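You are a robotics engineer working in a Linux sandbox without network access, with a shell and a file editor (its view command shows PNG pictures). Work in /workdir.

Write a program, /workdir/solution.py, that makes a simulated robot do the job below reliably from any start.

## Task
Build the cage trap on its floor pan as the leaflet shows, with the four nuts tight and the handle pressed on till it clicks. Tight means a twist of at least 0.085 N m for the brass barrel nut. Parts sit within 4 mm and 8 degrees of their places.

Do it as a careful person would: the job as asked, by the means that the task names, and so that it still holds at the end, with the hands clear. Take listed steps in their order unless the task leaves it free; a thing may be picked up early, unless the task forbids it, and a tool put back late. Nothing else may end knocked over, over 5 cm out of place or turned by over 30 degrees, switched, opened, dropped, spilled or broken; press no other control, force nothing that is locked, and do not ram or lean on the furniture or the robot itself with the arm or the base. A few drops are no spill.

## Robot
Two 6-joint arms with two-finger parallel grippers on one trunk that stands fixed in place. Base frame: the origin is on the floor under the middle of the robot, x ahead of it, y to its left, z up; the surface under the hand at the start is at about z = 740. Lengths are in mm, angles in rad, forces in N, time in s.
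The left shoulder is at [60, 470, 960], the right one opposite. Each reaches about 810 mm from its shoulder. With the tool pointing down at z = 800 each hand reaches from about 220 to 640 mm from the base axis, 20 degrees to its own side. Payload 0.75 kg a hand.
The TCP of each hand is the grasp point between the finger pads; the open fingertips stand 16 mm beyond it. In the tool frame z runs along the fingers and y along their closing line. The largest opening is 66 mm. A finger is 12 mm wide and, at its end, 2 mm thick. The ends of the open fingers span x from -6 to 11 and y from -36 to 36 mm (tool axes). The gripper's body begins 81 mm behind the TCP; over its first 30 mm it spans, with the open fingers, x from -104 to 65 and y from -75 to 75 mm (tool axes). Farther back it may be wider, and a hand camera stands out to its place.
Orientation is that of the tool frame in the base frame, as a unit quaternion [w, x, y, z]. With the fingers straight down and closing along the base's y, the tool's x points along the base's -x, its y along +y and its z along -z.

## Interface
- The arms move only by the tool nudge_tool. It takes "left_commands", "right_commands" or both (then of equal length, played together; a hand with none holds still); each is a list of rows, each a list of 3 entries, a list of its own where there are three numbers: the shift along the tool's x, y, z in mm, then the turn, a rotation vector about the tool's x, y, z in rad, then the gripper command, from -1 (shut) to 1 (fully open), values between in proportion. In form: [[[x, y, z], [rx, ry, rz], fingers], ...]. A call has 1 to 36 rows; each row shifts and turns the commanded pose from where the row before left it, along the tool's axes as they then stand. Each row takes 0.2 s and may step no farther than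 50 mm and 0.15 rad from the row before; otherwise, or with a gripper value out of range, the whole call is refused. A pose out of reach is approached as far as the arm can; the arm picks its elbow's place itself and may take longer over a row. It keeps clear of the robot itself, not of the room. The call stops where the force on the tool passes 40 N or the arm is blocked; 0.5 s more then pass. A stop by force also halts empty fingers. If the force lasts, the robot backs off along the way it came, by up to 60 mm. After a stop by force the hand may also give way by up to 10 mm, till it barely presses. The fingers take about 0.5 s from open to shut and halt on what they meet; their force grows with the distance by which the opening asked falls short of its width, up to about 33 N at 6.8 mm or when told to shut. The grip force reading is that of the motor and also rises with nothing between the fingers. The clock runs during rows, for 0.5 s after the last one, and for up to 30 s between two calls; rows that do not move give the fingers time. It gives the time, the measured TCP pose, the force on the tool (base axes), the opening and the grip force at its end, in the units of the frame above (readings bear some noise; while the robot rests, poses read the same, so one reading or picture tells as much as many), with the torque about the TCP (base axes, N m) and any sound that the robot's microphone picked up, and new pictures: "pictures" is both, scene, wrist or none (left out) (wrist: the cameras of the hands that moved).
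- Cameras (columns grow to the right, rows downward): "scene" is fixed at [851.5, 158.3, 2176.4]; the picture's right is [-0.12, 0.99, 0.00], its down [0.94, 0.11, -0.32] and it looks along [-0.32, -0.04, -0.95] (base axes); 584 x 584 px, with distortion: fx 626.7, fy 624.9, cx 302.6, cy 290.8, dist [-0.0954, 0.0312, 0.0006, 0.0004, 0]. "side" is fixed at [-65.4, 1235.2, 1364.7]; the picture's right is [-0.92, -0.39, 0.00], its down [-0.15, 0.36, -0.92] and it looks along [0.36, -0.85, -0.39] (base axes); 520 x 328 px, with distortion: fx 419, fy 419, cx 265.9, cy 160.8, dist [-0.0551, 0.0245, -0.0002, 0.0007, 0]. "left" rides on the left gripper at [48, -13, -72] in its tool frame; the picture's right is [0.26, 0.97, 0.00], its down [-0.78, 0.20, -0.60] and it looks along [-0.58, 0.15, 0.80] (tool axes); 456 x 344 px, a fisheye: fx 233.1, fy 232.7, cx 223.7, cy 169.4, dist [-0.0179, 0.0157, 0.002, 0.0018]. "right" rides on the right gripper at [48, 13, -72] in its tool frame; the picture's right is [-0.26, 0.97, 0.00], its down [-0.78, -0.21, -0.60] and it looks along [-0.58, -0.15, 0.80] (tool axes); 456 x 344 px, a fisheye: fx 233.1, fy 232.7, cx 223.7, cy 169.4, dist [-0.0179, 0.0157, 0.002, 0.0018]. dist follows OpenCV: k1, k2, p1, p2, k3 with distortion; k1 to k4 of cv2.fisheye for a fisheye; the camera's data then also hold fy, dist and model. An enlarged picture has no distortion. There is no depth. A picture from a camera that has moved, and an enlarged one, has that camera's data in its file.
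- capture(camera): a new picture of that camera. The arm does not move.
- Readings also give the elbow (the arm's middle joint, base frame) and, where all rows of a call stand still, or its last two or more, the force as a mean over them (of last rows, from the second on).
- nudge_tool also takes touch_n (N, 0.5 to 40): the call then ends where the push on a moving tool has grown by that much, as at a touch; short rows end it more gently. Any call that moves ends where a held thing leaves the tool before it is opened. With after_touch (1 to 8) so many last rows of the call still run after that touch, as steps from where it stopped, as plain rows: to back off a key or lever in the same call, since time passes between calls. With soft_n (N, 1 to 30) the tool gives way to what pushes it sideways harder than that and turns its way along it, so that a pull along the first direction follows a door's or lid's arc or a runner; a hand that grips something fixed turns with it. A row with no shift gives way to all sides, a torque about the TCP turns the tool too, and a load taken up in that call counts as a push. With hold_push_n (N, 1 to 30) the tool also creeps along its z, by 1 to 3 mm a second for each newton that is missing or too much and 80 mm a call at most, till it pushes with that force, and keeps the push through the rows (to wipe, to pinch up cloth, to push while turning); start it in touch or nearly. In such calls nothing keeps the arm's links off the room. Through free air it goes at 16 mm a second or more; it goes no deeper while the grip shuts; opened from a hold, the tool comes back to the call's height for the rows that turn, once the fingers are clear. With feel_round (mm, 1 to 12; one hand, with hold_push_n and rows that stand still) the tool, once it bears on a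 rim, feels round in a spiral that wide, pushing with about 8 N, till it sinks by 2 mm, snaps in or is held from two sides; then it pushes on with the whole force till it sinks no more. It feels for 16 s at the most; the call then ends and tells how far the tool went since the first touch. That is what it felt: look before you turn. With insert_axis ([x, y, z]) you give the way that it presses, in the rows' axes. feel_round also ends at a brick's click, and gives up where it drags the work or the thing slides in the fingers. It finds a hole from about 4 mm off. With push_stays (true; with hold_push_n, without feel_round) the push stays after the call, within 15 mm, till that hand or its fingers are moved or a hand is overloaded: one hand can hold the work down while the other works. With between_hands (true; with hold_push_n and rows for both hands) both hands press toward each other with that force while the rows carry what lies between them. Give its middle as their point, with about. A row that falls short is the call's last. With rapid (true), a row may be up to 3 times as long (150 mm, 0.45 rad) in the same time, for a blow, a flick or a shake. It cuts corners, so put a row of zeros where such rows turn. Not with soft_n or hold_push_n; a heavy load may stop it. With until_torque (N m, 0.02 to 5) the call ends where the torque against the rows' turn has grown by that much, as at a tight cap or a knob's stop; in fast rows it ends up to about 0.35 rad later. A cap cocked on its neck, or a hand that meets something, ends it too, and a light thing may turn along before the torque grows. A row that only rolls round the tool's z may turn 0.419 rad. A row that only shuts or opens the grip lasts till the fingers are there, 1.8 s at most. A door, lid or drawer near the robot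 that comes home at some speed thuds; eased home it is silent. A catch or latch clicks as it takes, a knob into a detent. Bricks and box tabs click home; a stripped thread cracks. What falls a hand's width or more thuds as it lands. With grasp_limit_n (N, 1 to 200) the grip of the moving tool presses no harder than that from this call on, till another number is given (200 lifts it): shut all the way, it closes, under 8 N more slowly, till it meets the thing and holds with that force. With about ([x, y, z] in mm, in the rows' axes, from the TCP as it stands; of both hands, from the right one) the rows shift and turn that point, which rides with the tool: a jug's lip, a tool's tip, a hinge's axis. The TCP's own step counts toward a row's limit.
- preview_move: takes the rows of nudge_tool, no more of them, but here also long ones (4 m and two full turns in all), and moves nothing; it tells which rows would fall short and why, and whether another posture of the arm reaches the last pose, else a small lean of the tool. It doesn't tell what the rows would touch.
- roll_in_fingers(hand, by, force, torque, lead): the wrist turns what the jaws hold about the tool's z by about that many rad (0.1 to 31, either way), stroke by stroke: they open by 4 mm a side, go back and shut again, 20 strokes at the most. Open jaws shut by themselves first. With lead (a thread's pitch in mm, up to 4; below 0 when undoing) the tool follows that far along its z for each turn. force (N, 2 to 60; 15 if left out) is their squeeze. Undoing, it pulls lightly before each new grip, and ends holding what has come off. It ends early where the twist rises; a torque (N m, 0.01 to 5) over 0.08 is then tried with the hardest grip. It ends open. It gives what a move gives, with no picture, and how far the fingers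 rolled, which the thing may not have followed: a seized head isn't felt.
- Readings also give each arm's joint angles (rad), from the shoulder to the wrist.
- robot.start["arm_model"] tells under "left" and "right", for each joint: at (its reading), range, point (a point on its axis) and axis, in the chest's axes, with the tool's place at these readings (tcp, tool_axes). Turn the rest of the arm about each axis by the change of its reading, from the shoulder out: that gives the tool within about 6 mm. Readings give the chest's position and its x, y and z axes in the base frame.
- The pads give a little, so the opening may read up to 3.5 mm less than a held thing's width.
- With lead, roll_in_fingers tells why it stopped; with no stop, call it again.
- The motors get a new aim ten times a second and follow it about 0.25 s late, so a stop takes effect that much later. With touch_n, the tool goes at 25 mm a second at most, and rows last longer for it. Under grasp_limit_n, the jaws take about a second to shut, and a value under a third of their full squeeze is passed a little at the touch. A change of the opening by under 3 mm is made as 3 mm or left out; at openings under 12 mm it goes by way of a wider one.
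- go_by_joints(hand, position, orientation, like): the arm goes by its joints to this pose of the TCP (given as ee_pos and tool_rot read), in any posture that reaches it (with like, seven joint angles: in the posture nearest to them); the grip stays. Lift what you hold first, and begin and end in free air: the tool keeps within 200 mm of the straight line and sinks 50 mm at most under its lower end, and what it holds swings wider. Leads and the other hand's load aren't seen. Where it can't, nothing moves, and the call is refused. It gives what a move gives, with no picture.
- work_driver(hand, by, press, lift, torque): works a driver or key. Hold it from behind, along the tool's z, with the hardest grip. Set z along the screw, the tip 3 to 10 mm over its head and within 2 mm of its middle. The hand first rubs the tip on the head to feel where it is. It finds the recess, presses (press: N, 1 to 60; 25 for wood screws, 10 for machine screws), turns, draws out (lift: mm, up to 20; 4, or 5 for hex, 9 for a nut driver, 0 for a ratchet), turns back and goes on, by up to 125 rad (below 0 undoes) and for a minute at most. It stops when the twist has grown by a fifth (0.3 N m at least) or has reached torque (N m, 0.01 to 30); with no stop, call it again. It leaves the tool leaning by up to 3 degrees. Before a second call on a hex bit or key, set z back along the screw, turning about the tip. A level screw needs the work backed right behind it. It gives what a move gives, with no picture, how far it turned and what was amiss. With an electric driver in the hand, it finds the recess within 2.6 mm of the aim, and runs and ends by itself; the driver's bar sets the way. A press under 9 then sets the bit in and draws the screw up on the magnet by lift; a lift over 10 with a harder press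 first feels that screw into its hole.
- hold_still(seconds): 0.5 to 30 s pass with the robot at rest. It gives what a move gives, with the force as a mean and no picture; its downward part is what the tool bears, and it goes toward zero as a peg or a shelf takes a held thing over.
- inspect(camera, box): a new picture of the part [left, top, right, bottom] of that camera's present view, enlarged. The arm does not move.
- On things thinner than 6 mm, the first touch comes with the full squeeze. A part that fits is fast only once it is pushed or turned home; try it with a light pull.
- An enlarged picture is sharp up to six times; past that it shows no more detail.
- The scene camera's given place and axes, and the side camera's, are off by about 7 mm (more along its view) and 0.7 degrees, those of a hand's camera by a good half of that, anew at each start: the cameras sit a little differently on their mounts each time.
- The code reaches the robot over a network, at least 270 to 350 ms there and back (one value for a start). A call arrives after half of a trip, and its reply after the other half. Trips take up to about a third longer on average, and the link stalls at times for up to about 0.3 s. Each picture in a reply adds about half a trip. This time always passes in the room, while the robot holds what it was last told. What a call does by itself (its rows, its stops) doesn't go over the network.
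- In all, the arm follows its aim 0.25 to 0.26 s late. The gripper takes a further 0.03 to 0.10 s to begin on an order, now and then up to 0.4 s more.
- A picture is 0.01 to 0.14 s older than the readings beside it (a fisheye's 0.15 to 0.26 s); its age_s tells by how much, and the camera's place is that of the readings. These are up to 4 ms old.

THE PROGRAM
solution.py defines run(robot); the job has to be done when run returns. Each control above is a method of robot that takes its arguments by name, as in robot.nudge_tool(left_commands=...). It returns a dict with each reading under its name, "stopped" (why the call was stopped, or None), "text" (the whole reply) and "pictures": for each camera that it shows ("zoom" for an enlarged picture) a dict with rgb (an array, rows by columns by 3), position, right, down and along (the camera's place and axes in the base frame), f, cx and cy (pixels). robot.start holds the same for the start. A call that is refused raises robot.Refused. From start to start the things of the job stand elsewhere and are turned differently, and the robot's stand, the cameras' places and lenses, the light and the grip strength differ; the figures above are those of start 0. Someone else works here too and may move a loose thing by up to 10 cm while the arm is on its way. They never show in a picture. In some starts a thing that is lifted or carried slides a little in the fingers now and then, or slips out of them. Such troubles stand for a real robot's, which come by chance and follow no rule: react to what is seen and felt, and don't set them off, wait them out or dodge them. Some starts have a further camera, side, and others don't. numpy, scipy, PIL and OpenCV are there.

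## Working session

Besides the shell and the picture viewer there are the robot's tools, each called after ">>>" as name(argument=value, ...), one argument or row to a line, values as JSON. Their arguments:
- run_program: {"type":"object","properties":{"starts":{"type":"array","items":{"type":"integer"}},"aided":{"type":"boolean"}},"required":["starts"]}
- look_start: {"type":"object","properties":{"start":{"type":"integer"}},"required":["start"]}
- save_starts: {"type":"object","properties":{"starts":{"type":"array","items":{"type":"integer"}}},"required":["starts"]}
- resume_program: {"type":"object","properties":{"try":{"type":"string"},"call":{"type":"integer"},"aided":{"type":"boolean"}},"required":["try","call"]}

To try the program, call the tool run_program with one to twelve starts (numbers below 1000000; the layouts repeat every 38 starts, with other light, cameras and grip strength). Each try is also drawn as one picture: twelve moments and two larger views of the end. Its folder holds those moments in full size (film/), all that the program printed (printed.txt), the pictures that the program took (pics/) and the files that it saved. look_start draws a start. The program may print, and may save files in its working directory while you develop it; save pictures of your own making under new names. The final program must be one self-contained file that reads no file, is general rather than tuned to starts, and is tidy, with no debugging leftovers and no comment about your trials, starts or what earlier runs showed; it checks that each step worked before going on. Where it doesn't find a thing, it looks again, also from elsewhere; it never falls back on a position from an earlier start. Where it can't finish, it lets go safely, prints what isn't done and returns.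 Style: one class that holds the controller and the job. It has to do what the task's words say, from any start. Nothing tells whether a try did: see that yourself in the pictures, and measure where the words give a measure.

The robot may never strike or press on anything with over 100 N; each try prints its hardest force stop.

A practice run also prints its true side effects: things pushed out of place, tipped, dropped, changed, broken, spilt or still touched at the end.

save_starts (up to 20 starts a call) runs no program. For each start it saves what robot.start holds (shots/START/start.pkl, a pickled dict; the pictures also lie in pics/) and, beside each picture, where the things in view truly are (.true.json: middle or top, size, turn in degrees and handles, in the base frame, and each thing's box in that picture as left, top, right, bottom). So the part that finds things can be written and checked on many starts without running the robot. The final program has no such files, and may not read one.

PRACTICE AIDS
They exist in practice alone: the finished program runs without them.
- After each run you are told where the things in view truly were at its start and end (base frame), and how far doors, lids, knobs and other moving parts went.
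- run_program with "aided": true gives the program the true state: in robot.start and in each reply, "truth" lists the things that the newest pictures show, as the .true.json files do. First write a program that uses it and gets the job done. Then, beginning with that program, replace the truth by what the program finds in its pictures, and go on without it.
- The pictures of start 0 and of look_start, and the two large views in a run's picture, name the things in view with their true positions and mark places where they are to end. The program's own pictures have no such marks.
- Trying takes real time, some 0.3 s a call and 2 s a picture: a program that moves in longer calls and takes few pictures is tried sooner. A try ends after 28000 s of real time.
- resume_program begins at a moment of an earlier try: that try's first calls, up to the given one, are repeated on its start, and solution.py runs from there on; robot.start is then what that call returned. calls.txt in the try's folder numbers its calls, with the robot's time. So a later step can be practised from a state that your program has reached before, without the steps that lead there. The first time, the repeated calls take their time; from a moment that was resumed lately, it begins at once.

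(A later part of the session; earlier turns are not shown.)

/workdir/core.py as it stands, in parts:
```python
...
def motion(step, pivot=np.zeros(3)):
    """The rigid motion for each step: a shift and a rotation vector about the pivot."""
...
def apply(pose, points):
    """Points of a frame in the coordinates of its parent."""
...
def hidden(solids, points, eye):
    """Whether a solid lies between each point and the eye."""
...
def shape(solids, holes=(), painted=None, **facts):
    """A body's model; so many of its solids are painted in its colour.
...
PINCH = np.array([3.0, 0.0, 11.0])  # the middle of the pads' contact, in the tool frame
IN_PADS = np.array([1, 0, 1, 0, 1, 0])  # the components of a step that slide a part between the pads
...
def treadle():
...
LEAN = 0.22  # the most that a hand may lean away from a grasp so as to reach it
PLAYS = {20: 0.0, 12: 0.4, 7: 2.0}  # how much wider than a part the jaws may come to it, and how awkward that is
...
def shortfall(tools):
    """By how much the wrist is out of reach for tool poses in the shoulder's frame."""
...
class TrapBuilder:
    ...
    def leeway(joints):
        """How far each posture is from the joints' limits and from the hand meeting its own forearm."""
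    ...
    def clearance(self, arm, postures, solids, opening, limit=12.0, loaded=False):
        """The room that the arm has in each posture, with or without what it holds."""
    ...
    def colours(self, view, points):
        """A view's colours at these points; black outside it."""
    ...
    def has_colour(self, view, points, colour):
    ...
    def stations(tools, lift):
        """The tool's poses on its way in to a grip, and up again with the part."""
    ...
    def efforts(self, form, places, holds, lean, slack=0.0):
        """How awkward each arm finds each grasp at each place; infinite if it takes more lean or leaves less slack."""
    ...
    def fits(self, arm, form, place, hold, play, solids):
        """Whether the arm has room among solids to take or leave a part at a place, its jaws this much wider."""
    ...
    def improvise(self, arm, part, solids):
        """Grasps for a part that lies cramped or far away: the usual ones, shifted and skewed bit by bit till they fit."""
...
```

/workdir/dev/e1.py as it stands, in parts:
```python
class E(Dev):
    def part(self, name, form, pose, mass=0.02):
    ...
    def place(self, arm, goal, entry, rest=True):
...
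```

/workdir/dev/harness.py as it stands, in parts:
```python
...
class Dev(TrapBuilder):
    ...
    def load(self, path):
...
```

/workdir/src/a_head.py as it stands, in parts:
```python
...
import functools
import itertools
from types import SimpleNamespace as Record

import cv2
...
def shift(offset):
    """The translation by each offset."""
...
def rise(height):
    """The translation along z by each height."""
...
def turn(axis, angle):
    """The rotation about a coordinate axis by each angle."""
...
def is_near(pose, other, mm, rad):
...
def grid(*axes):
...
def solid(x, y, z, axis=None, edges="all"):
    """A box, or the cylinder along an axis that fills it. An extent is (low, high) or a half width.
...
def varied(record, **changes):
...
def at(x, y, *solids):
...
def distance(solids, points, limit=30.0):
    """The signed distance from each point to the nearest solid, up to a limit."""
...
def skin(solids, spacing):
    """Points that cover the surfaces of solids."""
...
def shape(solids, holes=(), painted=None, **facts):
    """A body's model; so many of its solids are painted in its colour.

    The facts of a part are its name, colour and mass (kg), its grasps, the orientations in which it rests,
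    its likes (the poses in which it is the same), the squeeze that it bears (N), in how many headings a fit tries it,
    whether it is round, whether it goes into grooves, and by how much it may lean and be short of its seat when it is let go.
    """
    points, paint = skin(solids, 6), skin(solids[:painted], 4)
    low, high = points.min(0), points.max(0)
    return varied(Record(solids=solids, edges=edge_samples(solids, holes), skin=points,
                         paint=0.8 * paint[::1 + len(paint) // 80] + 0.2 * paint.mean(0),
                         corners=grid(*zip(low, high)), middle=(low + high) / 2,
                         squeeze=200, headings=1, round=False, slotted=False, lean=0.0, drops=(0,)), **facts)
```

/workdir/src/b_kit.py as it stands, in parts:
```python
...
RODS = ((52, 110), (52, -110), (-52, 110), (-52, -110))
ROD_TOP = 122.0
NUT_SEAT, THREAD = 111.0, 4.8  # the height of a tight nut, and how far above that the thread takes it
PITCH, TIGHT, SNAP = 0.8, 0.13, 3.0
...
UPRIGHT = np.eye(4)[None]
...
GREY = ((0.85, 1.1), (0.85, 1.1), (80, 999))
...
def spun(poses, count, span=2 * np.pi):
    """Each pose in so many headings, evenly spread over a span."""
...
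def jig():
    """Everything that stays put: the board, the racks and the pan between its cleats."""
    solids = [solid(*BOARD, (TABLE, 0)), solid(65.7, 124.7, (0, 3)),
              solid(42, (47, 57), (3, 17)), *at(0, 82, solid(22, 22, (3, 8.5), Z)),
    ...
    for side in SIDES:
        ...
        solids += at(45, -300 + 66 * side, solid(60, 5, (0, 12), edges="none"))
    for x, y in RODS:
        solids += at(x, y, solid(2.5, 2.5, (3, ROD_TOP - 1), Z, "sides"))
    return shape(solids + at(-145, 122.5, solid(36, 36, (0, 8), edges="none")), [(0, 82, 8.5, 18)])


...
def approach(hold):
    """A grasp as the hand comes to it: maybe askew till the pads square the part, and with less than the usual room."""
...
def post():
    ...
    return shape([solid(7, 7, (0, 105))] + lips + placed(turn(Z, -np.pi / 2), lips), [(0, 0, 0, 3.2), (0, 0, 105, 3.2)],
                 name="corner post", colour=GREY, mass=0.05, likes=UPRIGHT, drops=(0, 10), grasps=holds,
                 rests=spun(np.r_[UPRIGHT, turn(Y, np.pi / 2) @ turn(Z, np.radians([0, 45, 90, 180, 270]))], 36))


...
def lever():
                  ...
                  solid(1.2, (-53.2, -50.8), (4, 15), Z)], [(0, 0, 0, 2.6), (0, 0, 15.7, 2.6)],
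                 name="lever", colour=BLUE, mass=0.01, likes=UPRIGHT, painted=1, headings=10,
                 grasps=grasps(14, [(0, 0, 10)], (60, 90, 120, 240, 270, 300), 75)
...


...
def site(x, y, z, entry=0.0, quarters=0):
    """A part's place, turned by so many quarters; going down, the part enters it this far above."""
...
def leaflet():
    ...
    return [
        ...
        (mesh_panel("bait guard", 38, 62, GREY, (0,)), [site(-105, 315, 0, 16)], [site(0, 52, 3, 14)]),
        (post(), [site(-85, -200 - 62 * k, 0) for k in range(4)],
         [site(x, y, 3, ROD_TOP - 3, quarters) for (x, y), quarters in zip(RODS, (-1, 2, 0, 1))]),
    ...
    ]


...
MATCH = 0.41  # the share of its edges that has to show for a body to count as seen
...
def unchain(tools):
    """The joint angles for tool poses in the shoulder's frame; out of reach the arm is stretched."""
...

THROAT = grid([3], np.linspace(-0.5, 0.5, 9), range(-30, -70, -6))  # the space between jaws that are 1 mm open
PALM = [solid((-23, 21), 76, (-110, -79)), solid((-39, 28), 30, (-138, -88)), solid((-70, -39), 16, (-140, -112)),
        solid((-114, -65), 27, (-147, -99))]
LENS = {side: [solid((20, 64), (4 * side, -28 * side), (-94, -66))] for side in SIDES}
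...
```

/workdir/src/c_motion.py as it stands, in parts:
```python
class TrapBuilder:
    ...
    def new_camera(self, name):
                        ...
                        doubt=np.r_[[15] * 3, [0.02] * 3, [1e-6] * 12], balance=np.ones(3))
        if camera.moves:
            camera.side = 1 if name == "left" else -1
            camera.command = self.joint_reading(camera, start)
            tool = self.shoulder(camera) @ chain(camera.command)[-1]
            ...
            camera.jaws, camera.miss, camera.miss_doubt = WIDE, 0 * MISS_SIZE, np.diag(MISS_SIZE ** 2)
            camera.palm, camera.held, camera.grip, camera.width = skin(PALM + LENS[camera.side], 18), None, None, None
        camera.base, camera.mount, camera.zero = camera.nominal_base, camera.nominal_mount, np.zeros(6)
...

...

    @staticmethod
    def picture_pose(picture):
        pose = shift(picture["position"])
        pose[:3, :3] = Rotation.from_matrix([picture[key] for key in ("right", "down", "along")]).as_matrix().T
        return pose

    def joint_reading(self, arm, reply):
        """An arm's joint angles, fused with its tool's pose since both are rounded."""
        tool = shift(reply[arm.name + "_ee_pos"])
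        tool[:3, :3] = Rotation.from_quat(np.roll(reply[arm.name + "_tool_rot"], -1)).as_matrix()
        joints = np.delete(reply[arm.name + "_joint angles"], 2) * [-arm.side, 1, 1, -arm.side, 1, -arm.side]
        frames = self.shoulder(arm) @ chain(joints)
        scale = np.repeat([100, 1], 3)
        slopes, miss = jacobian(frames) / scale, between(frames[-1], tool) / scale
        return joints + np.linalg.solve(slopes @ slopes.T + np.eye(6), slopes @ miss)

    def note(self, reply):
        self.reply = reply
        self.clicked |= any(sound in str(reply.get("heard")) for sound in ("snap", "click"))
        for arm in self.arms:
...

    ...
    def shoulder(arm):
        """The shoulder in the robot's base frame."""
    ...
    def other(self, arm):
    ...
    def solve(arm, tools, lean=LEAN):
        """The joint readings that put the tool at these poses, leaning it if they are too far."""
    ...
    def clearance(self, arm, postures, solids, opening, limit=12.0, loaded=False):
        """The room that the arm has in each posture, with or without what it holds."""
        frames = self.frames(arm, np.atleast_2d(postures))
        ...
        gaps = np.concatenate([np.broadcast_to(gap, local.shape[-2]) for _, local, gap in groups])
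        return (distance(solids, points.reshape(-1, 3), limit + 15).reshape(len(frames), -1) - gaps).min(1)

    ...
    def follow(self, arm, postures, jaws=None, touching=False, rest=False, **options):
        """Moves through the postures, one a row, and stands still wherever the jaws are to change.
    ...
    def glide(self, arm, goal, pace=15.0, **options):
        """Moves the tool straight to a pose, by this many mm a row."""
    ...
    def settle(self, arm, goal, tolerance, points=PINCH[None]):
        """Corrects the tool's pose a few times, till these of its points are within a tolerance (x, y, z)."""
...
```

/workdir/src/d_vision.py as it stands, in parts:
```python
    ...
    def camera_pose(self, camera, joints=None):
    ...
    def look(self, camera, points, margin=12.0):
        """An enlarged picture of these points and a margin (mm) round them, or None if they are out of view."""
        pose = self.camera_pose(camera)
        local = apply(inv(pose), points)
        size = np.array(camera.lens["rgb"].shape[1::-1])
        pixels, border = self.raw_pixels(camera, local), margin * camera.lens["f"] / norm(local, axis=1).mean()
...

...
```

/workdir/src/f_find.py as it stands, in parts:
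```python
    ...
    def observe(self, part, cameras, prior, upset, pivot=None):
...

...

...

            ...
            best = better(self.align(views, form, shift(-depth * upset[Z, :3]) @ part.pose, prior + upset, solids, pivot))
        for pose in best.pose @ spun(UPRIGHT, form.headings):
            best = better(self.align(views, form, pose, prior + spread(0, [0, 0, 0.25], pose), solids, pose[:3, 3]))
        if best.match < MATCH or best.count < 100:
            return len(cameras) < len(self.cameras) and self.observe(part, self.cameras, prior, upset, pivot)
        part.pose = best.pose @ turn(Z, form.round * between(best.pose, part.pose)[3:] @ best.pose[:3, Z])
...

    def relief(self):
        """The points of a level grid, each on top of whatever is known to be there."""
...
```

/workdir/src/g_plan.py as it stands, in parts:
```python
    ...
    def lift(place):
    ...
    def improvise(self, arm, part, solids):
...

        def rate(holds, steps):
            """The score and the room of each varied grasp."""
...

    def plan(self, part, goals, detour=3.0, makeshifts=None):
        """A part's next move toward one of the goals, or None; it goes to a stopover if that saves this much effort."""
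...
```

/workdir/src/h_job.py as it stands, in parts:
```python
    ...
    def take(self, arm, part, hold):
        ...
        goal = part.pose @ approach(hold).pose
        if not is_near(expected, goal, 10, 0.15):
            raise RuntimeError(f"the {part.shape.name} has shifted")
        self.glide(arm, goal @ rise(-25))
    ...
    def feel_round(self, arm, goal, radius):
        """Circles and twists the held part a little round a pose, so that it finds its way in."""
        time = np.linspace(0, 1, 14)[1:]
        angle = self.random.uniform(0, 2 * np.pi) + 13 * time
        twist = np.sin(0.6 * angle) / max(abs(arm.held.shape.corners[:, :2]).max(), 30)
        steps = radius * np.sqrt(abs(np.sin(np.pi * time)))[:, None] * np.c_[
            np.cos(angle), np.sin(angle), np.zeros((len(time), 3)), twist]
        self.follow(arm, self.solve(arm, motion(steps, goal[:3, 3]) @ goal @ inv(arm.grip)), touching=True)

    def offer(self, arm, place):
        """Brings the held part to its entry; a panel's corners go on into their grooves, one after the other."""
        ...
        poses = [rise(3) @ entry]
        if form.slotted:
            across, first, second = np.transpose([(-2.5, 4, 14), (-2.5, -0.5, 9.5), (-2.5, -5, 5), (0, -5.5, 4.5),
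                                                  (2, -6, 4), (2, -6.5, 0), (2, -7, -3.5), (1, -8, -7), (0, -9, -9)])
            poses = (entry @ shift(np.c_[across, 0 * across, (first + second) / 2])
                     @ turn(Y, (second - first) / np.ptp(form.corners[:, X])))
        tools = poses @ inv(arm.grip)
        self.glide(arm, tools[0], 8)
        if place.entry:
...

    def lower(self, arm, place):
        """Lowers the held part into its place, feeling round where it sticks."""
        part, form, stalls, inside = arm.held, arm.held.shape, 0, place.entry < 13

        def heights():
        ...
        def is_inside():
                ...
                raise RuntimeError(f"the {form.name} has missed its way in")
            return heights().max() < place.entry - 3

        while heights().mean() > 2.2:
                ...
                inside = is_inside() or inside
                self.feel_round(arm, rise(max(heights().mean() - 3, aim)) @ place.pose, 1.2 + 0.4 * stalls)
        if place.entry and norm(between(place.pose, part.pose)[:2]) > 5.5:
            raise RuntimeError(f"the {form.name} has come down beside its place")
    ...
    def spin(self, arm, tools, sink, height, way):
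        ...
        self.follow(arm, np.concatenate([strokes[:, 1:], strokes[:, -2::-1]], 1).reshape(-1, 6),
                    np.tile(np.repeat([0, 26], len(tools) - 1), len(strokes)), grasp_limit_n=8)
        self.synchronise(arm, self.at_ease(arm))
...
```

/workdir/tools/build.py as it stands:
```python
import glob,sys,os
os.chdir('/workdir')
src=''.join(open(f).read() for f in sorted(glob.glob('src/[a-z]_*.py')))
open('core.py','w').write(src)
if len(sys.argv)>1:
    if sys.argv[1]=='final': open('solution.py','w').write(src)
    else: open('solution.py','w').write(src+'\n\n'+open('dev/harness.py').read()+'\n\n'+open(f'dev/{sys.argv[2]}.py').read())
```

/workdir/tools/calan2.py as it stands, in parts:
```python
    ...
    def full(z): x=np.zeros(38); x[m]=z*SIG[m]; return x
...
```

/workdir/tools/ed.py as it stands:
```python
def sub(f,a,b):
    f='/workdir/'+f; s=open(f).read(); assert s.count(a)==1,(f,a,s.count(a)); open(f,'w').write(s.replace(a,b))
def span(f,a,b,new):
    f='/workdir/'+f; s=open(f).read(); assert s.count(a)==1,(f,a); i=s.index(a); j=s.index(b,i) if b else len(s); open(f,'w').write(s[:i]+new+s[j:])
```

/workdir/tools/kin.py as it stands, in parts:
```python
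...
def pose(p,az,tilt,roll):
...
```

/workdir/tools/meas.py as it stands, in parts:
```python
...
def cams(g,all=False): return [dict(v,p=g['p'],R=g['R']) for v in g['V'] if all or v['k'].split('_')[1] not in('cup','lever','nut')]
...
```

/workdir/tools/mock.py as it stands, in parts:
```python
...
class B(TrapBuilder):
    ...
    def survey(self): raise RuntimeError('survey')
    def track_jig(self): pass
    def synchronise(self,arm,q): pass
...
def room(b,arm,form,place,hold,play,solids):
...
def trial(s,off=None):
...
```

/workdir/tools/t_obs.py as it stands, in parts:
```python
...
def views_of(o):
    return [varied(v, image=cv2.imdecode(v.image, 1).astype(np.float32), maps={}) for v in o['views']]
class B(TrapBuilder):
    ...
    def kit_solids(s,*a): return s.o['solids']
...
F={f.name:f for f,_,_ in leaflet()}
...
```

```bash
cd /workdir
cat > /tmp/col.py <<'EOF'
import sys; sys.path.insert(0,'/workdir/tools')
from t_obs import *
import collections
R=collections.defaultdict(list)
for run in ('019_start0','019_start1','019_start7','019_start13','020_start0','020_start7','020_start10','020_start13'):
    b=load(f'/workdir/runs/{run}/state/*treadle.pkl'); cams={c.name:c for c in b.cameras}
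    for o in stream(run,'obs'):
        f=F[o['name']]; P=apply(o['after'],f.paint); n=t=0
        for v in views_of(o):
            if v.camera not in cams: continue
            v.camera=cams[v.camera]
            seen=b.colours(v,P).any(1)&~hidden(o['solids']+v.arms,P,v.pose[:3,3]); n+=(b.has_colour(v,P,f.colour)&seen).sum(); t+=seen.sum()
        bad=not o['ok'] or (o['true'] is not None and norm(o['true']-apply(o['after'],f.middle))>8 and o['name']!='nut') or (run=='020_start10' and o['n'] in(142,153))
        R[o['name'],bool(bad)].append((round(float((n+1)/(t+2)),2),int(t),run[1:3]+run[9:],o['n']))
for k in sorted(R):
    r=sorted(R[k]); print(k,len(r),'med',r[len(r)//2][0],r[-4:] if k[1] else r[:4])
EOF
OMP_NUM_THREADS=1 python3 /tmp/col.py
```

```text
('bait cup', False) 61 med 0.99 [(0.94, 114, '2010', 113), (0.96, 103, '190', 107), (0.97, 113, '207', 109), (0.97, 146, '2010', 105)]
('bait guard', False) 28 med 0.55 [(0.44, 122, '2013', 187), (0.45, 122, '200', 120), (0.46, 134, '191', 125), (0.48, 91, '190', 120)]
('corner post', False) 135 med 0.39 [(0.01, 71, '191', 219), (0.01, 72, '200', 379), (0.01, 77, '1913', 222), (0.01, 77, '1913', 314)]
('corner post', True) 37 med 0.39 [(0.68, 20, '1913', 351), (0.68, 20, '1913', 351), (0.9, 28, '1913', 345), (0.9, 28, '1913', 345)]
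('end panel', False) 13 med 0.61 [(0.31, 111, '200', 510), (0.49, 129, '207', 369), (0.5, 111, '207', 355), (0.53, 125, '200', 520)]
('handle', False) 32 med 0.89 [(0.05, 76, '190', 255), (0.06, 61, '190', 269), (0.09, 74, '190', 262), (0.12, 62, '190', 243)]
('handle', True) 4 med 0.13 [(0.06, 237, '2010', 166), (0.06, 237, '2010', 166), (0.13, 80, '2010', 153), (0.15, 80, '2010', 142)]
('lever', False) 35 med 0.92 [(0.67, 76, '200', 940), (0.76, 122, '191', 865), (0.77, 126, '191', 861), (0.78, 125, '191', 869)]
('lever', True) 33 med 0.91 [(0.97, 121, '191', 1035), (0.97, 125, '191', 1031), (0.98, 118, '191', 1039), (0.99, 126, '191', 1045)]
('long panel', False) 25 med 0.45 [(0.27, 107, '200', 457), (0.27, 108, '200', 453), (0.28, 107, '200', 484), (0.29, 98, '207', 298)]
('nut', False) 133 med 0.73 [(0.17, 64, '1913', 159), (0.29, 60, '191', 542), (0.3, 85, '2013', 209), (0.3, 97, '191', 429)]
('nut', True) 2 med 0.01 [(0.01, 130, '191', 561), (0.01, 130, '191', 561)]
('roof', False) 19 med 0.62 [(0.39, 55, '191', 382), (0.4, 53, '207', 373), (0.41, 61, '200', 524), (0.41, 121, '191', 407)]
('shutter', False) 56 med 0.99 [(0.62, 131, '207', 982), (0.62, 139, '207', 958), (0.63, 130, '207', 986), (0.64, 131, '207', 974)]
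('treadle', False) 24 med 0.99 [(0.94, 76, '2010', 74), (0.95, 78, '2013', 74), (0.96, 78, '1913', 73), (0.96, 151, '2010', 91)]
```

```bash
cd /workdir && cat > /tmp/e.py <<'EOF'
import sys; sys.path.insert(0,'/workdir/tools')
from ed import *
# readings instead of picture poses
sub('src/a_head.py','import itertools\n','import itertools\nimport time\n')
sub('src/d_vision.py','''        pose = self.camera_pose(camera)
        local = apply(inv(pose), points)
''','''        if camera.moves and time.process_time() > self.read_at + 1:  # a resting arm creeps
            self.note(self.robot.hold_still(seconds=0.5))
        local = apply(inv(self.camera_pose(camera)), points)
''')
sub('src/d_vision.py','''        if camera.moves:
            camera.joints = unchain(inv(self.shoulder(camera)) @ self.picture_pose(picture) @ inv(camera.nominal_mount))
''','')
sub('src/c_motion.py','''        self.reply = reply
''','''        self.reply, self.read_at = reply, time.process_time()
''')
sub('src/h_job.py','''        time = np.linspace(0, 1, 14)[1:]
        angle = self.random.uniform(0, 2 * np.pi) + 13 * time
''','''        phase = np.linspace(0, 1, 14)[1:]
        angle = self.random.uniform(0, 2 * np.pi) + 13 * phase
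''')
sub('src/h_job.py','''np.sin(np.pi * time)))[:, None] * np.c_[
            np.cos(angle), np.sin(angle), np.zeros((len(time), 3)), twist]''','''np.sin(np.pi * phase)))[:, None] * np.c_[
            np.cos(angle), np.sin(angle), np.zeros((len(phase), 3)), twist]''')
# pins
sub('src/b_kit.py','''ROD_TOP = 122.0
''','''PEGS = tuple((-85, -200 - 62 * k) for k in range(4))  # on which the posts stand ready
ROD_TOP, PEG_TOP = 122.0, 21.5
''')
sub('src/b_kit.py','''    for x, y in RODS:
        solids += at(x, y, solid(2.5, 2.5, (3, ROD_TOP - 1), Z, "sides"))
''','''    for rod, peg in zip(RODS, PEGS):
        solids += at(*rod, solid(2.5, 2.5, (3, ROD_TOP - 1), Z, "sides")) + at(*peg, solid(2, 2, (0, PEG_TOP), Z, "none"))
''')
sub('src/b_kit.py','[site(-85, -200 - 62 * k, 0) for k in range(4)]','[site(*peg, 0, PEG_TOP) for peg in PEGS]')
# twins
sub('src/b_kit.py','''name="corner post", colour=GREY, mass=0.05, likes=UPRIGHT, drops=(0, 10), grasps=holds,
''','''name="corner post", colour=GREY, mass=0.05, likes=UPRIGHT, drops=(0, 10), grasps=holds,
                 twins=shift([3, -3, 0]) @ spun(UPRIGHT, 4) @ shift([-3, 3, 0]),
''')
sub('src/b_kit.py','painted=1, headings=10,','painted=1, twins=spun(UPRIGHT, 10),')
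sub('src/a_head.py','headings=1,','twins=np.eye(4)[None],')
sub('src/a_head.py','in how many headings a fit tries it,','its twins (those in which it looks much the same),')
sub('src/f_find.py','best.pose @ spun(UPRIGHT, form.headings)','best.pose @ form.twins')
sub('src/f_find.py','''        if best.match < MATCH or best.count < 100:
''','''        if best.count < 100 or best.match < MATCH + 0.15 * self.lacks_colour(views, form, best.pose, solids):
''')
sub('src/f_find.py','''    def relief(self):''','''    def lacks_colour(self, views, form, pose, solids):
        """Whether the views show hardly any of a part's colour where they should. Bare metal may have any."""
        points = apply(pose, form.paint)
        seen = [self.colours(view, points).any(1) & ~hidden(solids + view.arms, points, view.pose[:3, 3]) for view in views]
        coloured = [self.has_colour(view, points, form.colour) for view in views]
        return form.colour is not GREY and np.sum(coloured, where=seen) < 0.22 * np.sum(seen)

    def relief(self):''')
# palm
sub('src/c_motion.py','''skin(PALM + LENS[camera.side], 18), None''','''palm_skin(camera.side), None''')
sub('src/b_kit.py','''THROAT = grid(''','''def palm_skin(side):
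    """Points on the hand's body, so close together at its front that no rod fits between them."""
    fine, coarse = (skin(PALM + LENS[side], spacing) for spacing in (10, 16))
    return np.r_[fine[fine[:, Z] > -80], coarse[coarse[:, Z] < -80]]


THROAT = grid(''')
sub('src/c_motion.py','''        """The room that the arm has in each posture, with or without what it holds."""''','''        """The room that the arm has in each posture, with or without what it holds. A lack counts least at the fingertips."""''')
sub('src/c_motion.py','''        return (distance(solids, points.reshape(-1, 3), limit + 15).reshape(len(frames), -1) - gaps).min(1)''','''        room = distance(solids, points.reshape(-1, 3), limit + 15).reshape(len(frames), -1) - gaps
        return np.minimum(room, room * np.sqrt(gaps.clip(1))).min(1)''')
sub('src/h_job.py','''        if not is_near(expected, goal, 10, 0.15):
''','''        if not (is_near(expected, goal, 3, 0.05) or is_near(expected, goal, 10, 0.15)
                and self.fits(arm, part.shape, part, varied(approach(hold), room=approach(hold).room - 2), play, solids)):
''')
sub('src/h_job.py','''len(strokes)), grasp_limit_n=8)''','''len(strokes)), touching=True, grasp_limit_n=8)''')
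# walk-in
span('src/h_job.py','    def offer(self','    def lower(self','''    @staticmethod
    def zigzag(form, ledge, side=1, scale=1.0):
        """The poses that take a panel's lower corners past a ledge and into their grooves, one after the other."""
        across, first, second = np.transpose([(-2.5, 4, 14), (-2.5, -0.5, 9.5), (-2.5, -5, 5), (0, -5.5, 4.5),
                                              (2, -6, 4), (2, -6.5, 0), (2, -7, -3.5), (1, -8, -7), (0, -9, -9)])
        return (ledge @ shift(np.c_[side * across, 0 * across, scale * (first + second) / 2])
                @ turn(Y, side * scale * (second - first) / np.ptp(form.corners[:, X])))

    def offer(self, arm, place):
        """Brings the held part to its entry, and a panel on into its grooves."""
        form, entry = arm.held.shape, rise(place.entry) @ place.pose
        tools = (self.zigzag(form, entry) if form.slotted else [rise(3) @ entry]) @ inv(arm.grip)
        self.glide(arm, tools[0], 8)
        if place.entry:
            self.settle(arm, tools[0], np.array([1, 1, 2.5]) + 0.5 * form.slotted, apply(arm.grip, form.corners[::2]))
        if form.slotted:
            self.follow(arm, self.solve(arm, tools[1:]), touching=True)

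''')
sub('src/h_job.py','''                self.feel_round(arm, rise(max(heights().mean() - 3, aim)) @ place.pose, 1.2 + 0.4 * stalls)
''','''                if form.slotted:
                    ledge = rise(heights().max()) @ place.pose @ shift([0, (0, 0, 2, -2)[stalls // 2], 0])
                    poses = self.zigzag(form, ledge, (-1) ** stalls, 0.7)
                    self.follow(arm, self.solve(arm, np.r_[poses[:1], poses] @ inv(arm.grip)), touching=True)
                else:
                    self.feel_round(arm, rise(max(heights().mean() - 3, aim)) @ place.pose, 1.2 + 0.4 * stalls)
''')
sub('src/h_job.py','''        part, form, stalls, inside = arm.held, arm.held.shape, 0, place.entry < 13
''','''        part, form, grip, stalls, inside = arm.held, arm.held.shape, arm.grip, 0, place.entry < 13
''')
sub('src/h_job.py','''            return heights().max() < place.entry - 3
''','''            if norm((arm.grip - grip)[:3, Z]) > 0.25:
                raise RuntimeError(f"the {form.name} has turned in the fingers")
            return heights().max() < place.entry - 3
''')
sub('tools/mock.py','''    def track_jig(self): pass''','''    def track_jig(self): pass''')
EOF
python3 /tmp/e.py && python3 tools/build.py dev job && cd tools && (OMP_NUM_THREADS=1 timeout 560 python3 mock.py 10 14 1 2 2>&1 | cut -c1-700 > /tmp/m1.txt & OMP_NUM_THREADS=1 timeout 560 python3 mock.py 16 4 19 7 2>&1 | cut -c1-700; wait; cat /tmp/m1.txt); OMP_NUM_THREADS=1 python3 t_obs.py 020_start13 post "" 300 340
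```

```text
16 (50, -50) OK sim 1068 calls 452 pics 157 cpu 37 plan 28 route 5  |trea L3 |cup R |guar L |post Rair~0.49/-5.5[handle] Ldown[handle] Rdown[handle] Ldown~0.20/0.0[lever] Rdown L,  R,  R,  R |pane L8,  L |pane L |roof R |nut Rdown L (l2.1/30),  R (r2.1/30),  R (l5.2/0),  R (r5.2/0) |hand R3.0 |leve R |shut Lair R
4 (0, 50) OK sim 926 calls 401 pics 140 cpu 50 plan 43 route 3  |trea L |cup L |guar L |post L,  R,  L,  R |pane L,  L |pane L |roof Rair L |nut L (l5.2/0),  R (r2.0/45),  Rdown L (l5.2/0),  L~0.01/-0.1 (l2.4/8) |hand R3.0 |leve Rdown2~0.11/0.0 L |shut L
19 (50, -150) OK sim 981 calls 423 pics 142 cpu 19 plan 12 route 3  |trea R |cup R |guar L |post Rdown L10,  R,  R,  R |pane Lair R,  L |pane L |roof R |nut Rdown2~0.17/0.0 R (l1.6/45),  R (r5.2/0),  R (l2.5/30),  R (r5.2/0) |hand R3.0 |leve R |shut Lair R
7 (0, -50) OK sim 978 calls 421 pics 145 cpu 23 plan 16 route 3  |trea L |cup Ldown L |guar L |post Rdown L,  R,  R,  R |pane L,  L |pane L |roof R |nut Rdown L (l5.2/0),  R (r2.1/8),  R (l5.2/0),  R (r5.2/0) |hand R3.0 |leve R |shut Lair R
10 (50, -100) OK sim 1057 calls 447 pics 154 cpu 34 plan 23 route 7  |trea R |cup R |guar L |post Rair~0.21/0.0[handle] Ldown[handle] Rdown L,  R,  R,  R |pane Lair R,  L |pane L |roof R |nut R (l2.0/45),  R (r2.2/15),  R (l5.2/0),  R (r5.2/0) |hand R3.0 |leve Rdown2 Rdown R |shut Lair R
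14 (50, -50) OK sim 1016 calls 434 pics 147 cpu 45 plan 36 route 5  |trea L3 |cup R |guar L |post Rdown L,  R,  R,  R |pane L,  L |pane L |roof R |nut Rdown L (l2.0/23),  R (r2.0/23),  R (l5.2/0),  R (r5.2/0) |hand Rair L3.0 |leve Ldown~0.20/-5.5 R |shut Lair R
1 (50, 50) OK sim 1010 calls 437 pics 152 cpu 29 plan 22 route 3  |trea L |cup L |guar L |post Ldown~0.06/0.0[lever] Rdown L,  Rdown L,  L,  R |pane L,  L |pane L |roof Rair L |nut L~0.07/0.0 (l5.2/0),  R (l1.3/45),  Rdown L (l5.2/0),  R (l2.0/23) |hand Rair L3.0 |leve L |shut L
2 (100, -150) OK sim 974 calls 419 pics 141 cpu 18 plan 9 route 6  |trea R |cup R |guar Lair R |post Rdown L,  R,  R,  R |pane Lair R16,  L8 |pane L8 |roof R |nut R (l0.9/45),  R (r2.1/30),  R (l2.1/38),  R (r5.2/0) |hand Rair L3.0 |leve R |shut Lair RTraceback (most recent call last):
  File "/workdir/tools/t_obs.py", line 17, in <module>
    b.o=o; b.fits=[]; p=Record(shape=F[o['name']],pose=o['before']); t=time.time(); ok=b.observe(p,[1],*o['args']); m=lambda T:apply(T,p.shape.middle)
                                                                                       ~~~~~~~~~^^^^^^^^^^^^^^^^^^
  File "/workdir/core.py", line 1125, in observe
    if best.count < 100 or best.match < MATCH + 0.15 * self.lacks_colour(views, form, best.pose, solids):
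                                                       ~~~~~~~~~~~~~~~~~^^^^^^^^^^^^^^^^^^^^^^^^^^^^^^^^
  File "/workdir/core.py", line 1145, in lacks_colour
    coloured = [self.has_colour(view, points, form.colour) for view in views]
                ~~~~~~~~~~~~~~~^^^^^^^^^^^^^^^^^^^^^^^^^^^
  File "/workdir/core.py", line 1136, in has_colour
    red, green, blue = np.moveaxis(self.colours(view, points) * view.camera.balance, -1, 0)
                                                                ^^^^^^^^^^^^^^^^^^^
AttributeError: 'str' object has no attribute 'balance'
```

```bash
cd /workdir && sed -i "s/astype(np.float32), maps={})/astype(np.float32), maps={}, camera=Record(name=v.camera,balance=np.ones(3)))/" tools/t_obs.py && cd tools && OMP_NUM_THREADS=1 python3 t_obs.py 020_start13 post "" 300 340; cat > /tmp/hard.py <<'EOF'
import sys; sys.path.insert(0,'/workdir/tools')
import mock; from mock import *
class C(B):
    def assemble(self):
        part=next(p for p in self.parts if p.shape.name==sys.argv[2]); print(part.pose[:3,3],'z',part.pose[:3,2],'y',part.pose[:3,1])
        solids=self.kit_solids(part)+self.scenery
        for arm in self.arms:
            hs=sorted(self.improvise(arm,part,solids),key=lambda h:h.cost)
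            e=self.efforts(part.shape,[part],[h.approach for h in hs],LEAN)[int(arm.name=='right'),0]
            for h,ee in list(zip(hs,e))[:30]:
                if np.isfinite(ee):
                    a=h.approach; print(arm.name,round(h.cost,1),round(a.room,1),h.width,'z',(part.pose@a.pose)[:3,2],'y',(part.pose@a.pose)[:3,1],room(self,arm,part.shape,part,a,7,solids)); break
        sys.exit()
mock.B=C; mock.trial(int(sys.argv[1]))
EOF
OMP_NUM_THREADS=1 python3 /tmp/hard.py 14 lever;OMP_NUM_THREADS=1 python3 /tmp/hard.py 16 handle
```

```text
302 locate corner post True 0.73 vs old [-0.  0.  0.] vs true [-0.2 -0.   0.6] 0.8s
310 gauge corner post True 0.71 vs old [ 0.1  0.1 -0.1] vs true [0.5 0.3 0.5] 1.4s
315 put corner post False 0.39 vs old [2.8 9.2 0.7] vs true [0.4 3.4 0.5] 1.3s
318 locate corner post True 0.50 vs old [-0.   0.1  0. ] vs true [-4.1 -5.6 -0.1] 0.7s
330 observe corner post True 0.66 vs old [-0.4 -2.1  2.7] vs true [-0.8  0.4  0.3] 2.2s
330 gauge corner post True 0.66 vs old [-0.4 -2.1  2.6] vs true [-0.8  0.3  0.3] 2.1s
339 observe corner post True 0.64 vs old [-0.1 -1.8  1.2] vs true [ 0.2 -0.2  0.2] 2.2s
339 gauge corner post True 0.64 vs old [-0.  -1.8  1.2] vs true [ 0.2 -0.2  0.2] 2.1s
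[122.17  79.49   0.07] z [ 0. -0.  1.] y [ 0.72 -0.69 -0.  ]
left 11.6 -5.5 14 z [ 0.51 -0.14 -0.85] y [0.27 0.96 0.  ] (-14.8, (-5.7, 1, array([ 21. ,   9.5, -79. ]), array([ 54.28, 108.29,  90.09])), 0.09)
[ 127.56 -112.03   -8.79] z [ 1.   -0.03  0.  ] y [ 0.03  1.   -0.  ]
right 14.1 -5.5 15 z [ 0.49  0.31 -0.81] y [-0.87  0.22 -0.44] (-10.1, (-7.2, 2, array([ 15.26,  27.12, -14.  ]), array([ 113.1 , -153.37,   -4.73])), 0.08)
```

```bash
cd /workdir/tools && cat > /tmp/hard2.py <<'EOF'
import sys; sys.path.insert(0,'/workdir/tools')
import mock; from mock import *
class C(B):
    def assemble(self):
        part=next(p for p in self.parts if p.shape.name==sys.argv[2])
        if sys.argv[1]=='10':
            from t_obs import stream
            part.pose=[o for o in stream('020_start10','obs') if o['n']==184][0]['after']
        solids=self.kit_solids()+self.scenery; rng=self.random
        for lim in ([4,2,3.5,.5,.2,.4],[4,3,3.5,.7,.2,.8]):
          limits=np.array(lim)
          for arm in self.arms:
            for w,holds in itertools.groupby(part.shape.grasps,lambda h:h.width):
                H=part.pose@np.array([h.pose for h in holds]); t0=time.time()
                def rate(k,st):
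                    tools=H[k]@motion(st*limits,PINCH); out=np.full(len(k),-99.)
                    ok=shortfall(inv(arm.base)@tools)<0
                    if ok.any():
                        q=self.solve(arm,self.stations(tools[ok],15)[[1,2]])
                        r=np.concatenate([self.clearance(arm,c,solids,w+7,limit=1) for c in np.array_split(q.reshape(-1,6),1+q.size//1800)]).reshape(2,-1).min(0)
                        out[ok]=r-100*(-self.leeway(q).min(0)).clip(0)
                    return out
                k=rng.integers(len(H),size=60000); st=rng.uniform(-1,1,(60000,6)); sf=shortfall(inv(arm.base)@H[k]@motion(st*limits,PINCH))
                ok=np.flatnonzero((sf<0)&(sf>-25))[:1200]
                if not len(ok): continue
                k,st=k[ok],st[ok]; r=rate(k,st)
                for s in np.geomspace(.3,.03,14):
                    b=np.argsort(-(r-.3*(st**2).sum(1)))[:25]; k,st,r=k[b],st[b],r[b]
                    k2=np.tile(k,8); s2=(np.tile(st,(8,1))+rng.normal(0,s,(len(k2),6))).clip(-1,1); k,st,r=np.r_[k,k2],np.r_[st,s2],np.r_[r,rate(k2,s2)]
                b=r.argmax(); T=H[k[b]]@motion(st[b]*limits,PINCH)
                print(lim[3],arm.name,w,round(r[b],1),'step',st[b]*limits,'z',T[:3,2],'y',T[:3,1],room(self,arm,part.shape,part,Record(pose=inv(part.pose)@T,width=w),7,solids)[1][2:],'%.0fs'%(time.time()-t0))
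        sys.exit()
mock.B=C; mock.trial(int(sys.argv[1]))
EOF
export OMP_NUM_THREADS=1; (python3 /tmp/hard2.py 14 lever > /tmp/a.txt;  python3 /tmp/hard2.py 10 handle >> /tmp/a.txt) & python3 /tmp/hard2.py 16 handle; wait; cat /tmp/a.txt
```

```text
0.5 right 17 -4.8 step [ 4.    0.9  -3.23  0.44 -0.14  0.1 ] z [ 0.37  0.41 -0.83] y [ 0.07 -0.91 -0.42] (array([-10.48,  19.36,  -6.  ]), array([ 117.98, -136.44,   -2.83])) 2s
0.5 right 15 -3.8 step [-1.41 -1.32 -2.55 -0.5   0.07 -0.01] z [ 0.49  0.17 -0.86] y [ 0.87 -0.1   0.48] (array([-13.38, -27.12, -14.  ]), array([ 111.83, -159.9 ,   -0.96])) 2s
0.7 right 17 -5.7 step [ 4.    0.34 -1.91  0.41 -0.13  0.17] z [ 0.39  0.39 -0.83] y [-0.   -0.91 -0.42] (array([-10.48,  24.35,  -6.  ]), array([ 116.94, -139.04,   -5.97])) 3s
0.7 right 15 -3.8 step [-0.39 -1.19 -2.99 -0.51 -0.05 -0.02] z [ 0.49  0.17 -0.85] y [ 0.87 -0.12  0.48] (array([-13.38, -27.12, -14.  ]), array([ 111.73, -158.91,   -0.91])) 3s
0.5 left 14 -3.8 step [-1.64 -0.2  -0.69  0.43  0.1   0.3 ] z [ 0.29 -0.47 -0.83] y [-0.8   0.35 -0.48] (array([ 27.76,  40.5 , -56.  ]), array([ 53.35, 115.47,  70.94])) 2s
0.7 left 14 -5.7 step [-3.02  0.51  3.16  0.59 -0.09 -0.14] z [ 0.32 -0.45 -0.83] y [-0.76  0.4  -0.51] (array([ 1.17, 12.5 , 16.  ]), array([116.82,  85.99,  -1.28])) 2s
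0.5 left 18 -14.1 step [ 2.3 -0.7 -3.5  0.5 -0.  -0.4] z [ 0.6 -0.4 -0.7] y [0.8 0.2 0.6] (array([  9.4, -16.4,  12. ]), array([114.1,  74.8,  -6.2])) 2s
0.5 left 15 -12.2 step [ 2.4  0.3 -3.1 -0.1 -0.2  0. ] z [ 0.6 -0.4 -0.7] y [ 0.5  0.9 -0.1] (array([ 20.,  -4., -66.]), array([ 53.9, 109.6,  59.2])) 2s
0.7 left 18 -14.8 step [ 1.5 -1.1 -3.3 -0.5 -0.   0.4] z [ 0.6 -0.4 -0.7] y [-0.4  0.6 -0.7] (array([ 12.2,  19. , -79. ]), array([ 53. , 108.3,  53.3])) 1s
0.7 left 15 -14.1 step [-0.3 -2.6 -2.8 -0.1  0.1 -0.6] z [ 0.6 -0.4 -0.7] y [ 0.   0.9 -0.5] (array([ 27.8,  19. , -56. ]), array([ 52.5, 109.3,  42.3])) 2s
```

```bash
cd /workdir && cat > /tmp/e.py <<'EOF'
import sys; sys.path.insert(0,'/workdir/tools')
from ed import *
span('src/g_plan.py','        def rate(holds, steps):','    def plan(self','''        def rate(poses, steps, width):
            """The score and the room of each varied grasp."""
            tools = poses @ motion(steps * limits, PINCH)
            postures = self.solve(arm, self.stations(tools, self.lift(part))[[0, 1, 2, 4]])
            lack = shortfall(inv(arm.base) @ tools).clip(0) / 3 + 60 * (0.02 - self.leeway(postures).min(0)).clip(0)
            room, near = np.full(lack.shape, -99.0), lack < 28
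            if near.any():
                room[near] = np.min([self.clearance(arm, some[near], solids, width + min(PLAYS), 1) for some in postures], 0)
            return np.stack([room.clip(max=1) - lack - (steps ** 2).sum(-1), room], -1)

        for width, holds in itertools.groupby(part.shape.grasps, lambda hold: hold.width):
            holds = self.random.choice(list(holds), 40000)
            poses = part.pose @ np.array([hold.pose for hold in holds])
            steps = np.clip(self.random.normal(size=(len(holds), 6)) * self.random.random((len(holds), 1)), -1, 1)
            best = np.argsort(shortfall(inv(arm.base) @ poses @ motion(steps * limits, PINCH)).clip(0))[:800]
            holds, poses, steps, ratings = holds[best], poses[best], steps[best], rate(poses[best], steps[best], width)
            for count in np.geomspace(40, 6, 16):
                best = np.argsort(-ratings[:, 0])[:max(int(count), 8)]
                holds, poses = holds[best], poses[best]
                tries = np.clip(steps[best] + self.random.normal(0, count / 120, (6, len(best), 6)), -1, 1)
                steps, ratings = np.r_[[steps[best]], tries], np.r_[[ratings[best]], rate(poses, tries, width)]
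                winners = ratings[..., 0].argmax(0), np.arange(len(best))
                steps, ratings = steps[winners], ratings[winners]
            for hold, step, room in zip(holds, steps, (ratings[:, 1] - 0.8).clip(-6, 0)):
                askew = varied(hold, pose=hold.pose @ motion(step * limits, PINCH), room=room,
                               cost=hold.cost + 3 * step @ step - 2 * room)
                found.append(varied(askew, pose=hold.pose @ motion(step * limits * IN_PADS, PINCH), approach=askew))
        return found

''')
EOF
python3 /tmp/e.py && python3 tools/build.py && cd tools && sed -i 's/hs=sorted(self.improvise(arm,part,solids)/t0=time.time(); hs=sorted(self.improvise(arm,part,solids)/; s/print(arm.name,round(h.cost,1)/print("%.0fs"%(time.time()-t0),arm.name,round(h.cost,1)/; s/for arm in self.arms:/for arm in self.arms*3:/' /tmp/hard.py; export OMP_NUM_THREADS=1; python3 /tmp/hard.py 14 lever > /tmp/a.txt & python3 /tmp/hard.py 16 handle; wait; cat /tmp/a.txt
```

```text
[ 127.56 -112.03   -8.79] z [ 1.   -0.03  0.  ] y [ 0.03  1.   -0.  ]
12s right 15.5 -6.0 17 z [ 0.42  0.35 -0.84] y [ 0.04 -0.93 -0.36] (-13.2, (-7.2, 2, array([-13.38,  28.12, -14.  ]), array([ 109.95, -146.07,   -4.76])), 0.06)
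12s right 14.7 -6.0 17 z [ 0.63  0.27 -0.73] y [-0.18  0.96  0.2 ] (-14.8, (-7.3, 2, array([ 15.26, -28.12, -14.  ]), array([ 112.37, -146.35,   -4.88])), 0.04)
11s right 15.3 -6.0 15 z [ 0.47  0.23 -0.85] y [ 0.88 -0.13  0.45] (-7.0, (-5.3, 2, array([-13.38, -27.12, -14.  ]), array([ 113.74, -159.17,   -2.86])), 0.05)
[122.17  79.49   0.07] z [ 0. -0.  1.] y [ 0.72 -0.69 -0.  ]
3s left 12.1 -6.0 14 z [ 0.39 -0.33 -0.86] y [0.67 0.74 0.02] (-10.7, (-3.9, 1, array([ 21., -19., -79.]), array([ 56.45, 111.33,  92.3 ])), 0.09)
3s left 13.0 -6.0 14 z [ 0.51 -0.14 -0.85] y [ 0.26  0.97 -0.  ] (-12.3, (-4.9, 1, array([ 21. ,   9.5, -79. ]), array([ 55.34, 108.67,  91.18])), 0.09)
3s left 12.2 -6.0 14 z [ 0.46 -0.41 -0.79] y [0.66 0.75 0.  ] (-10.9, (-4.1, 1, array([ 20., -20., -66.]), array([ 55.24, 111.77,  72.41])), 0.14)
```

```bash
cd /workdir/tools && sed -n '/^def distance/,/^def [a-z]*(/p' ../src/a_head.py; sed -i 's/for lim in (.*/for lim in [[4,2,3.5,.5,.2,.4]]*4:/; s/\[\[1,2\]\])/[[0,1,2,4]])/; s/\.reshape(2,-1)/.reshape(4,-1)/; s/solids)\[1\]\[2:\]/solids)[1][1:]/' /tmp/hard2.py; export OMP_NUM_THREADS=1; python3 /tmp/hard2.py 14 lever > /tmp/a.txt & python3 /tmp/hard2.py 16 handle; wait; cat /tmp/a.txt
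```

```text
def distance(solids, points, limit=30.0):
    """The signed distance from each point to the nearest solid, up to a limit."""
    result = np.full(len(points), limit)
    poses, halves, rounds = packed(solids)
    centres, reaches = poses[:, :3, 3], np.einsum("nij,nj->ni", abs(poses[:, :3, :3]), halves) + limit
    points = np.ascontiguousarray(points.T)
    for k in np.flatnonzero(((centres + reaches > points.min(1)) & (centres - reaches < points.max(1))).all(1)):
        near = np.flatnonzero((abs(points[1:] - centres[k, 1:, None]) < reaches[k, 1:, None]).all(0))
        local = abs(poses[k, :3, :3].T @ (points[:, near] - centres[k, :, None]))
        if rounds[k]:
            gaps = np.array([np.hypot(local[X], local[Y]), local[Z]]) - halves[k, 1:, None]
        else:
            gaps = local - halves[k, :, None]
        result[near] = np.minimum(result[near], norm(np.maximum(gaps, 0), axis=0) + np.minimum(gaps.max(0), 0))
    return result


def hidden(solids, points, eye):
0.5 right 17 -4.3 step [ 3.98  0.75 -3.46  0.45 -0.14  0.1 ] z [ 0.36  0.43 -0.83] y [ 0.08 -0.9  -0.43] (2, array([-10.48,  19.36,  -6.  ]), array([ 118.02, -136.43,   -2.82])) 6s
0.5 right 15 -3.8 step [-1.41 -1.32 -2.55 -0.5   0.07 -0.01] z [ 0.49  0.17 -0.86] y [ 0.87 -0.1   0.48] (2, array([-13.38, -27.12, -14.  ]), array([ 111.83, -159.9 ,   -0.96])) 4s
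0.5 right 17 -5.4 step [ 4.   -1.26 -2.98  0.44 -0.14  0.12] z [ 0.37  0.42 -0.83] y [ 0.05 -0.9  -0.43] (2, array([-13.38,  28.12, -14.  ]), array([ 112.55, -144.88,   -1.61])) 6s
0.5 right 15 -3.8 step [ 1.36 -1.19 -3.16 -0.5  -0.13 -0.05] z [ 0.49  0.21 -0.84] y [ 0.87 -0.13  0.47] (2, array([-13.38, -27.12, -14.  ]), array([ 111.93, -158.27,   -0.99])) 4s
0.5 right 17 -4.8 step [ 4.    1.92 -3.27  0.42 -0.01  0.1 ] z [ 0.38  0.39 -0.84] y [ 0.04 -0.91 -0.41] (2, array([-10.48,  19.36,  -6.  ]), array([ 117.79, -136.89,   -2.72])) 6s
0.5 right 15 -3.8 step [ 0.22 -1.22 -3.05 -0.5  -0.04 -0.04] z [ 0.49  0.18 -0.85] y [ 0.87 -0.1   0.48] (2, array([-13.38, -27.12, -14.  ]), array([ 112.07, -159.05,   -0.65])) 4s
0.5 right 17 -5.4 step [ 3.88  0.07 -2.67  0.42  0.13  0.1 ] z [ 0.39  0.39 -0.83] y [ 0.01 -0.91 -0.42] (2, array([-13.38,  28.12, -14.  ]), array([ 112.07, -145.1 ,   -1.92])) 5s
0.5 right 15 -3.8 step [ 3.19 -1.19 -3.48 -0.5  -0.2  -0.06] z [ 0.49  0.26 -0.83] y [ 0.87 -0.16  0.47] (2, array([-13.38, -27.12, -14.  ]), array([ 111.84, -157.27,   -0.97])) 4s
0.5 left 14 -3.8 step [-0.35 -0.73 -1.49  0.45  0.09  0.33] z [ 0.31 -0.48 -0.82] y [-0.78  0.37 -0.5 ] (1, array([ 27.76,  40.5 , -56.  ]), array([ 52.38, 115.52,  69.77])) 4s
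0.5 left 14 -6.4 step [-0.38  1.36 -0.06 -0.46  0.17 -0.22] z [ 0.32 -0.35 -0.88] y [ 0.41 -0.79  0.46] (1, array([-25.6, -15. , -88. ]), array([ 55.03, 115.8 , 105.76])) 4s
0.5 left 14 -7.6 step [0.05 0.53 1.15 0.01 0.11 0.23] z [ 0.46 -0.12 -0.88] y [-0.44 -0.89 -0.11] (1, array([-23. ,  -9.5, -79. ]), array([ 57.34, 111.51,  91.67])) 5s
0.5 left 14 -3.8 step [-1.91  0.4   0.77  0.43  0.09  0.31] z [ 0.29 -0.47 -0.83] y [-0.8   0.36 -0.48] (1, array([ 27.76,  40.5 , -56.  ]), array([ 52.37, 115.54,  68.98])) 5s
```

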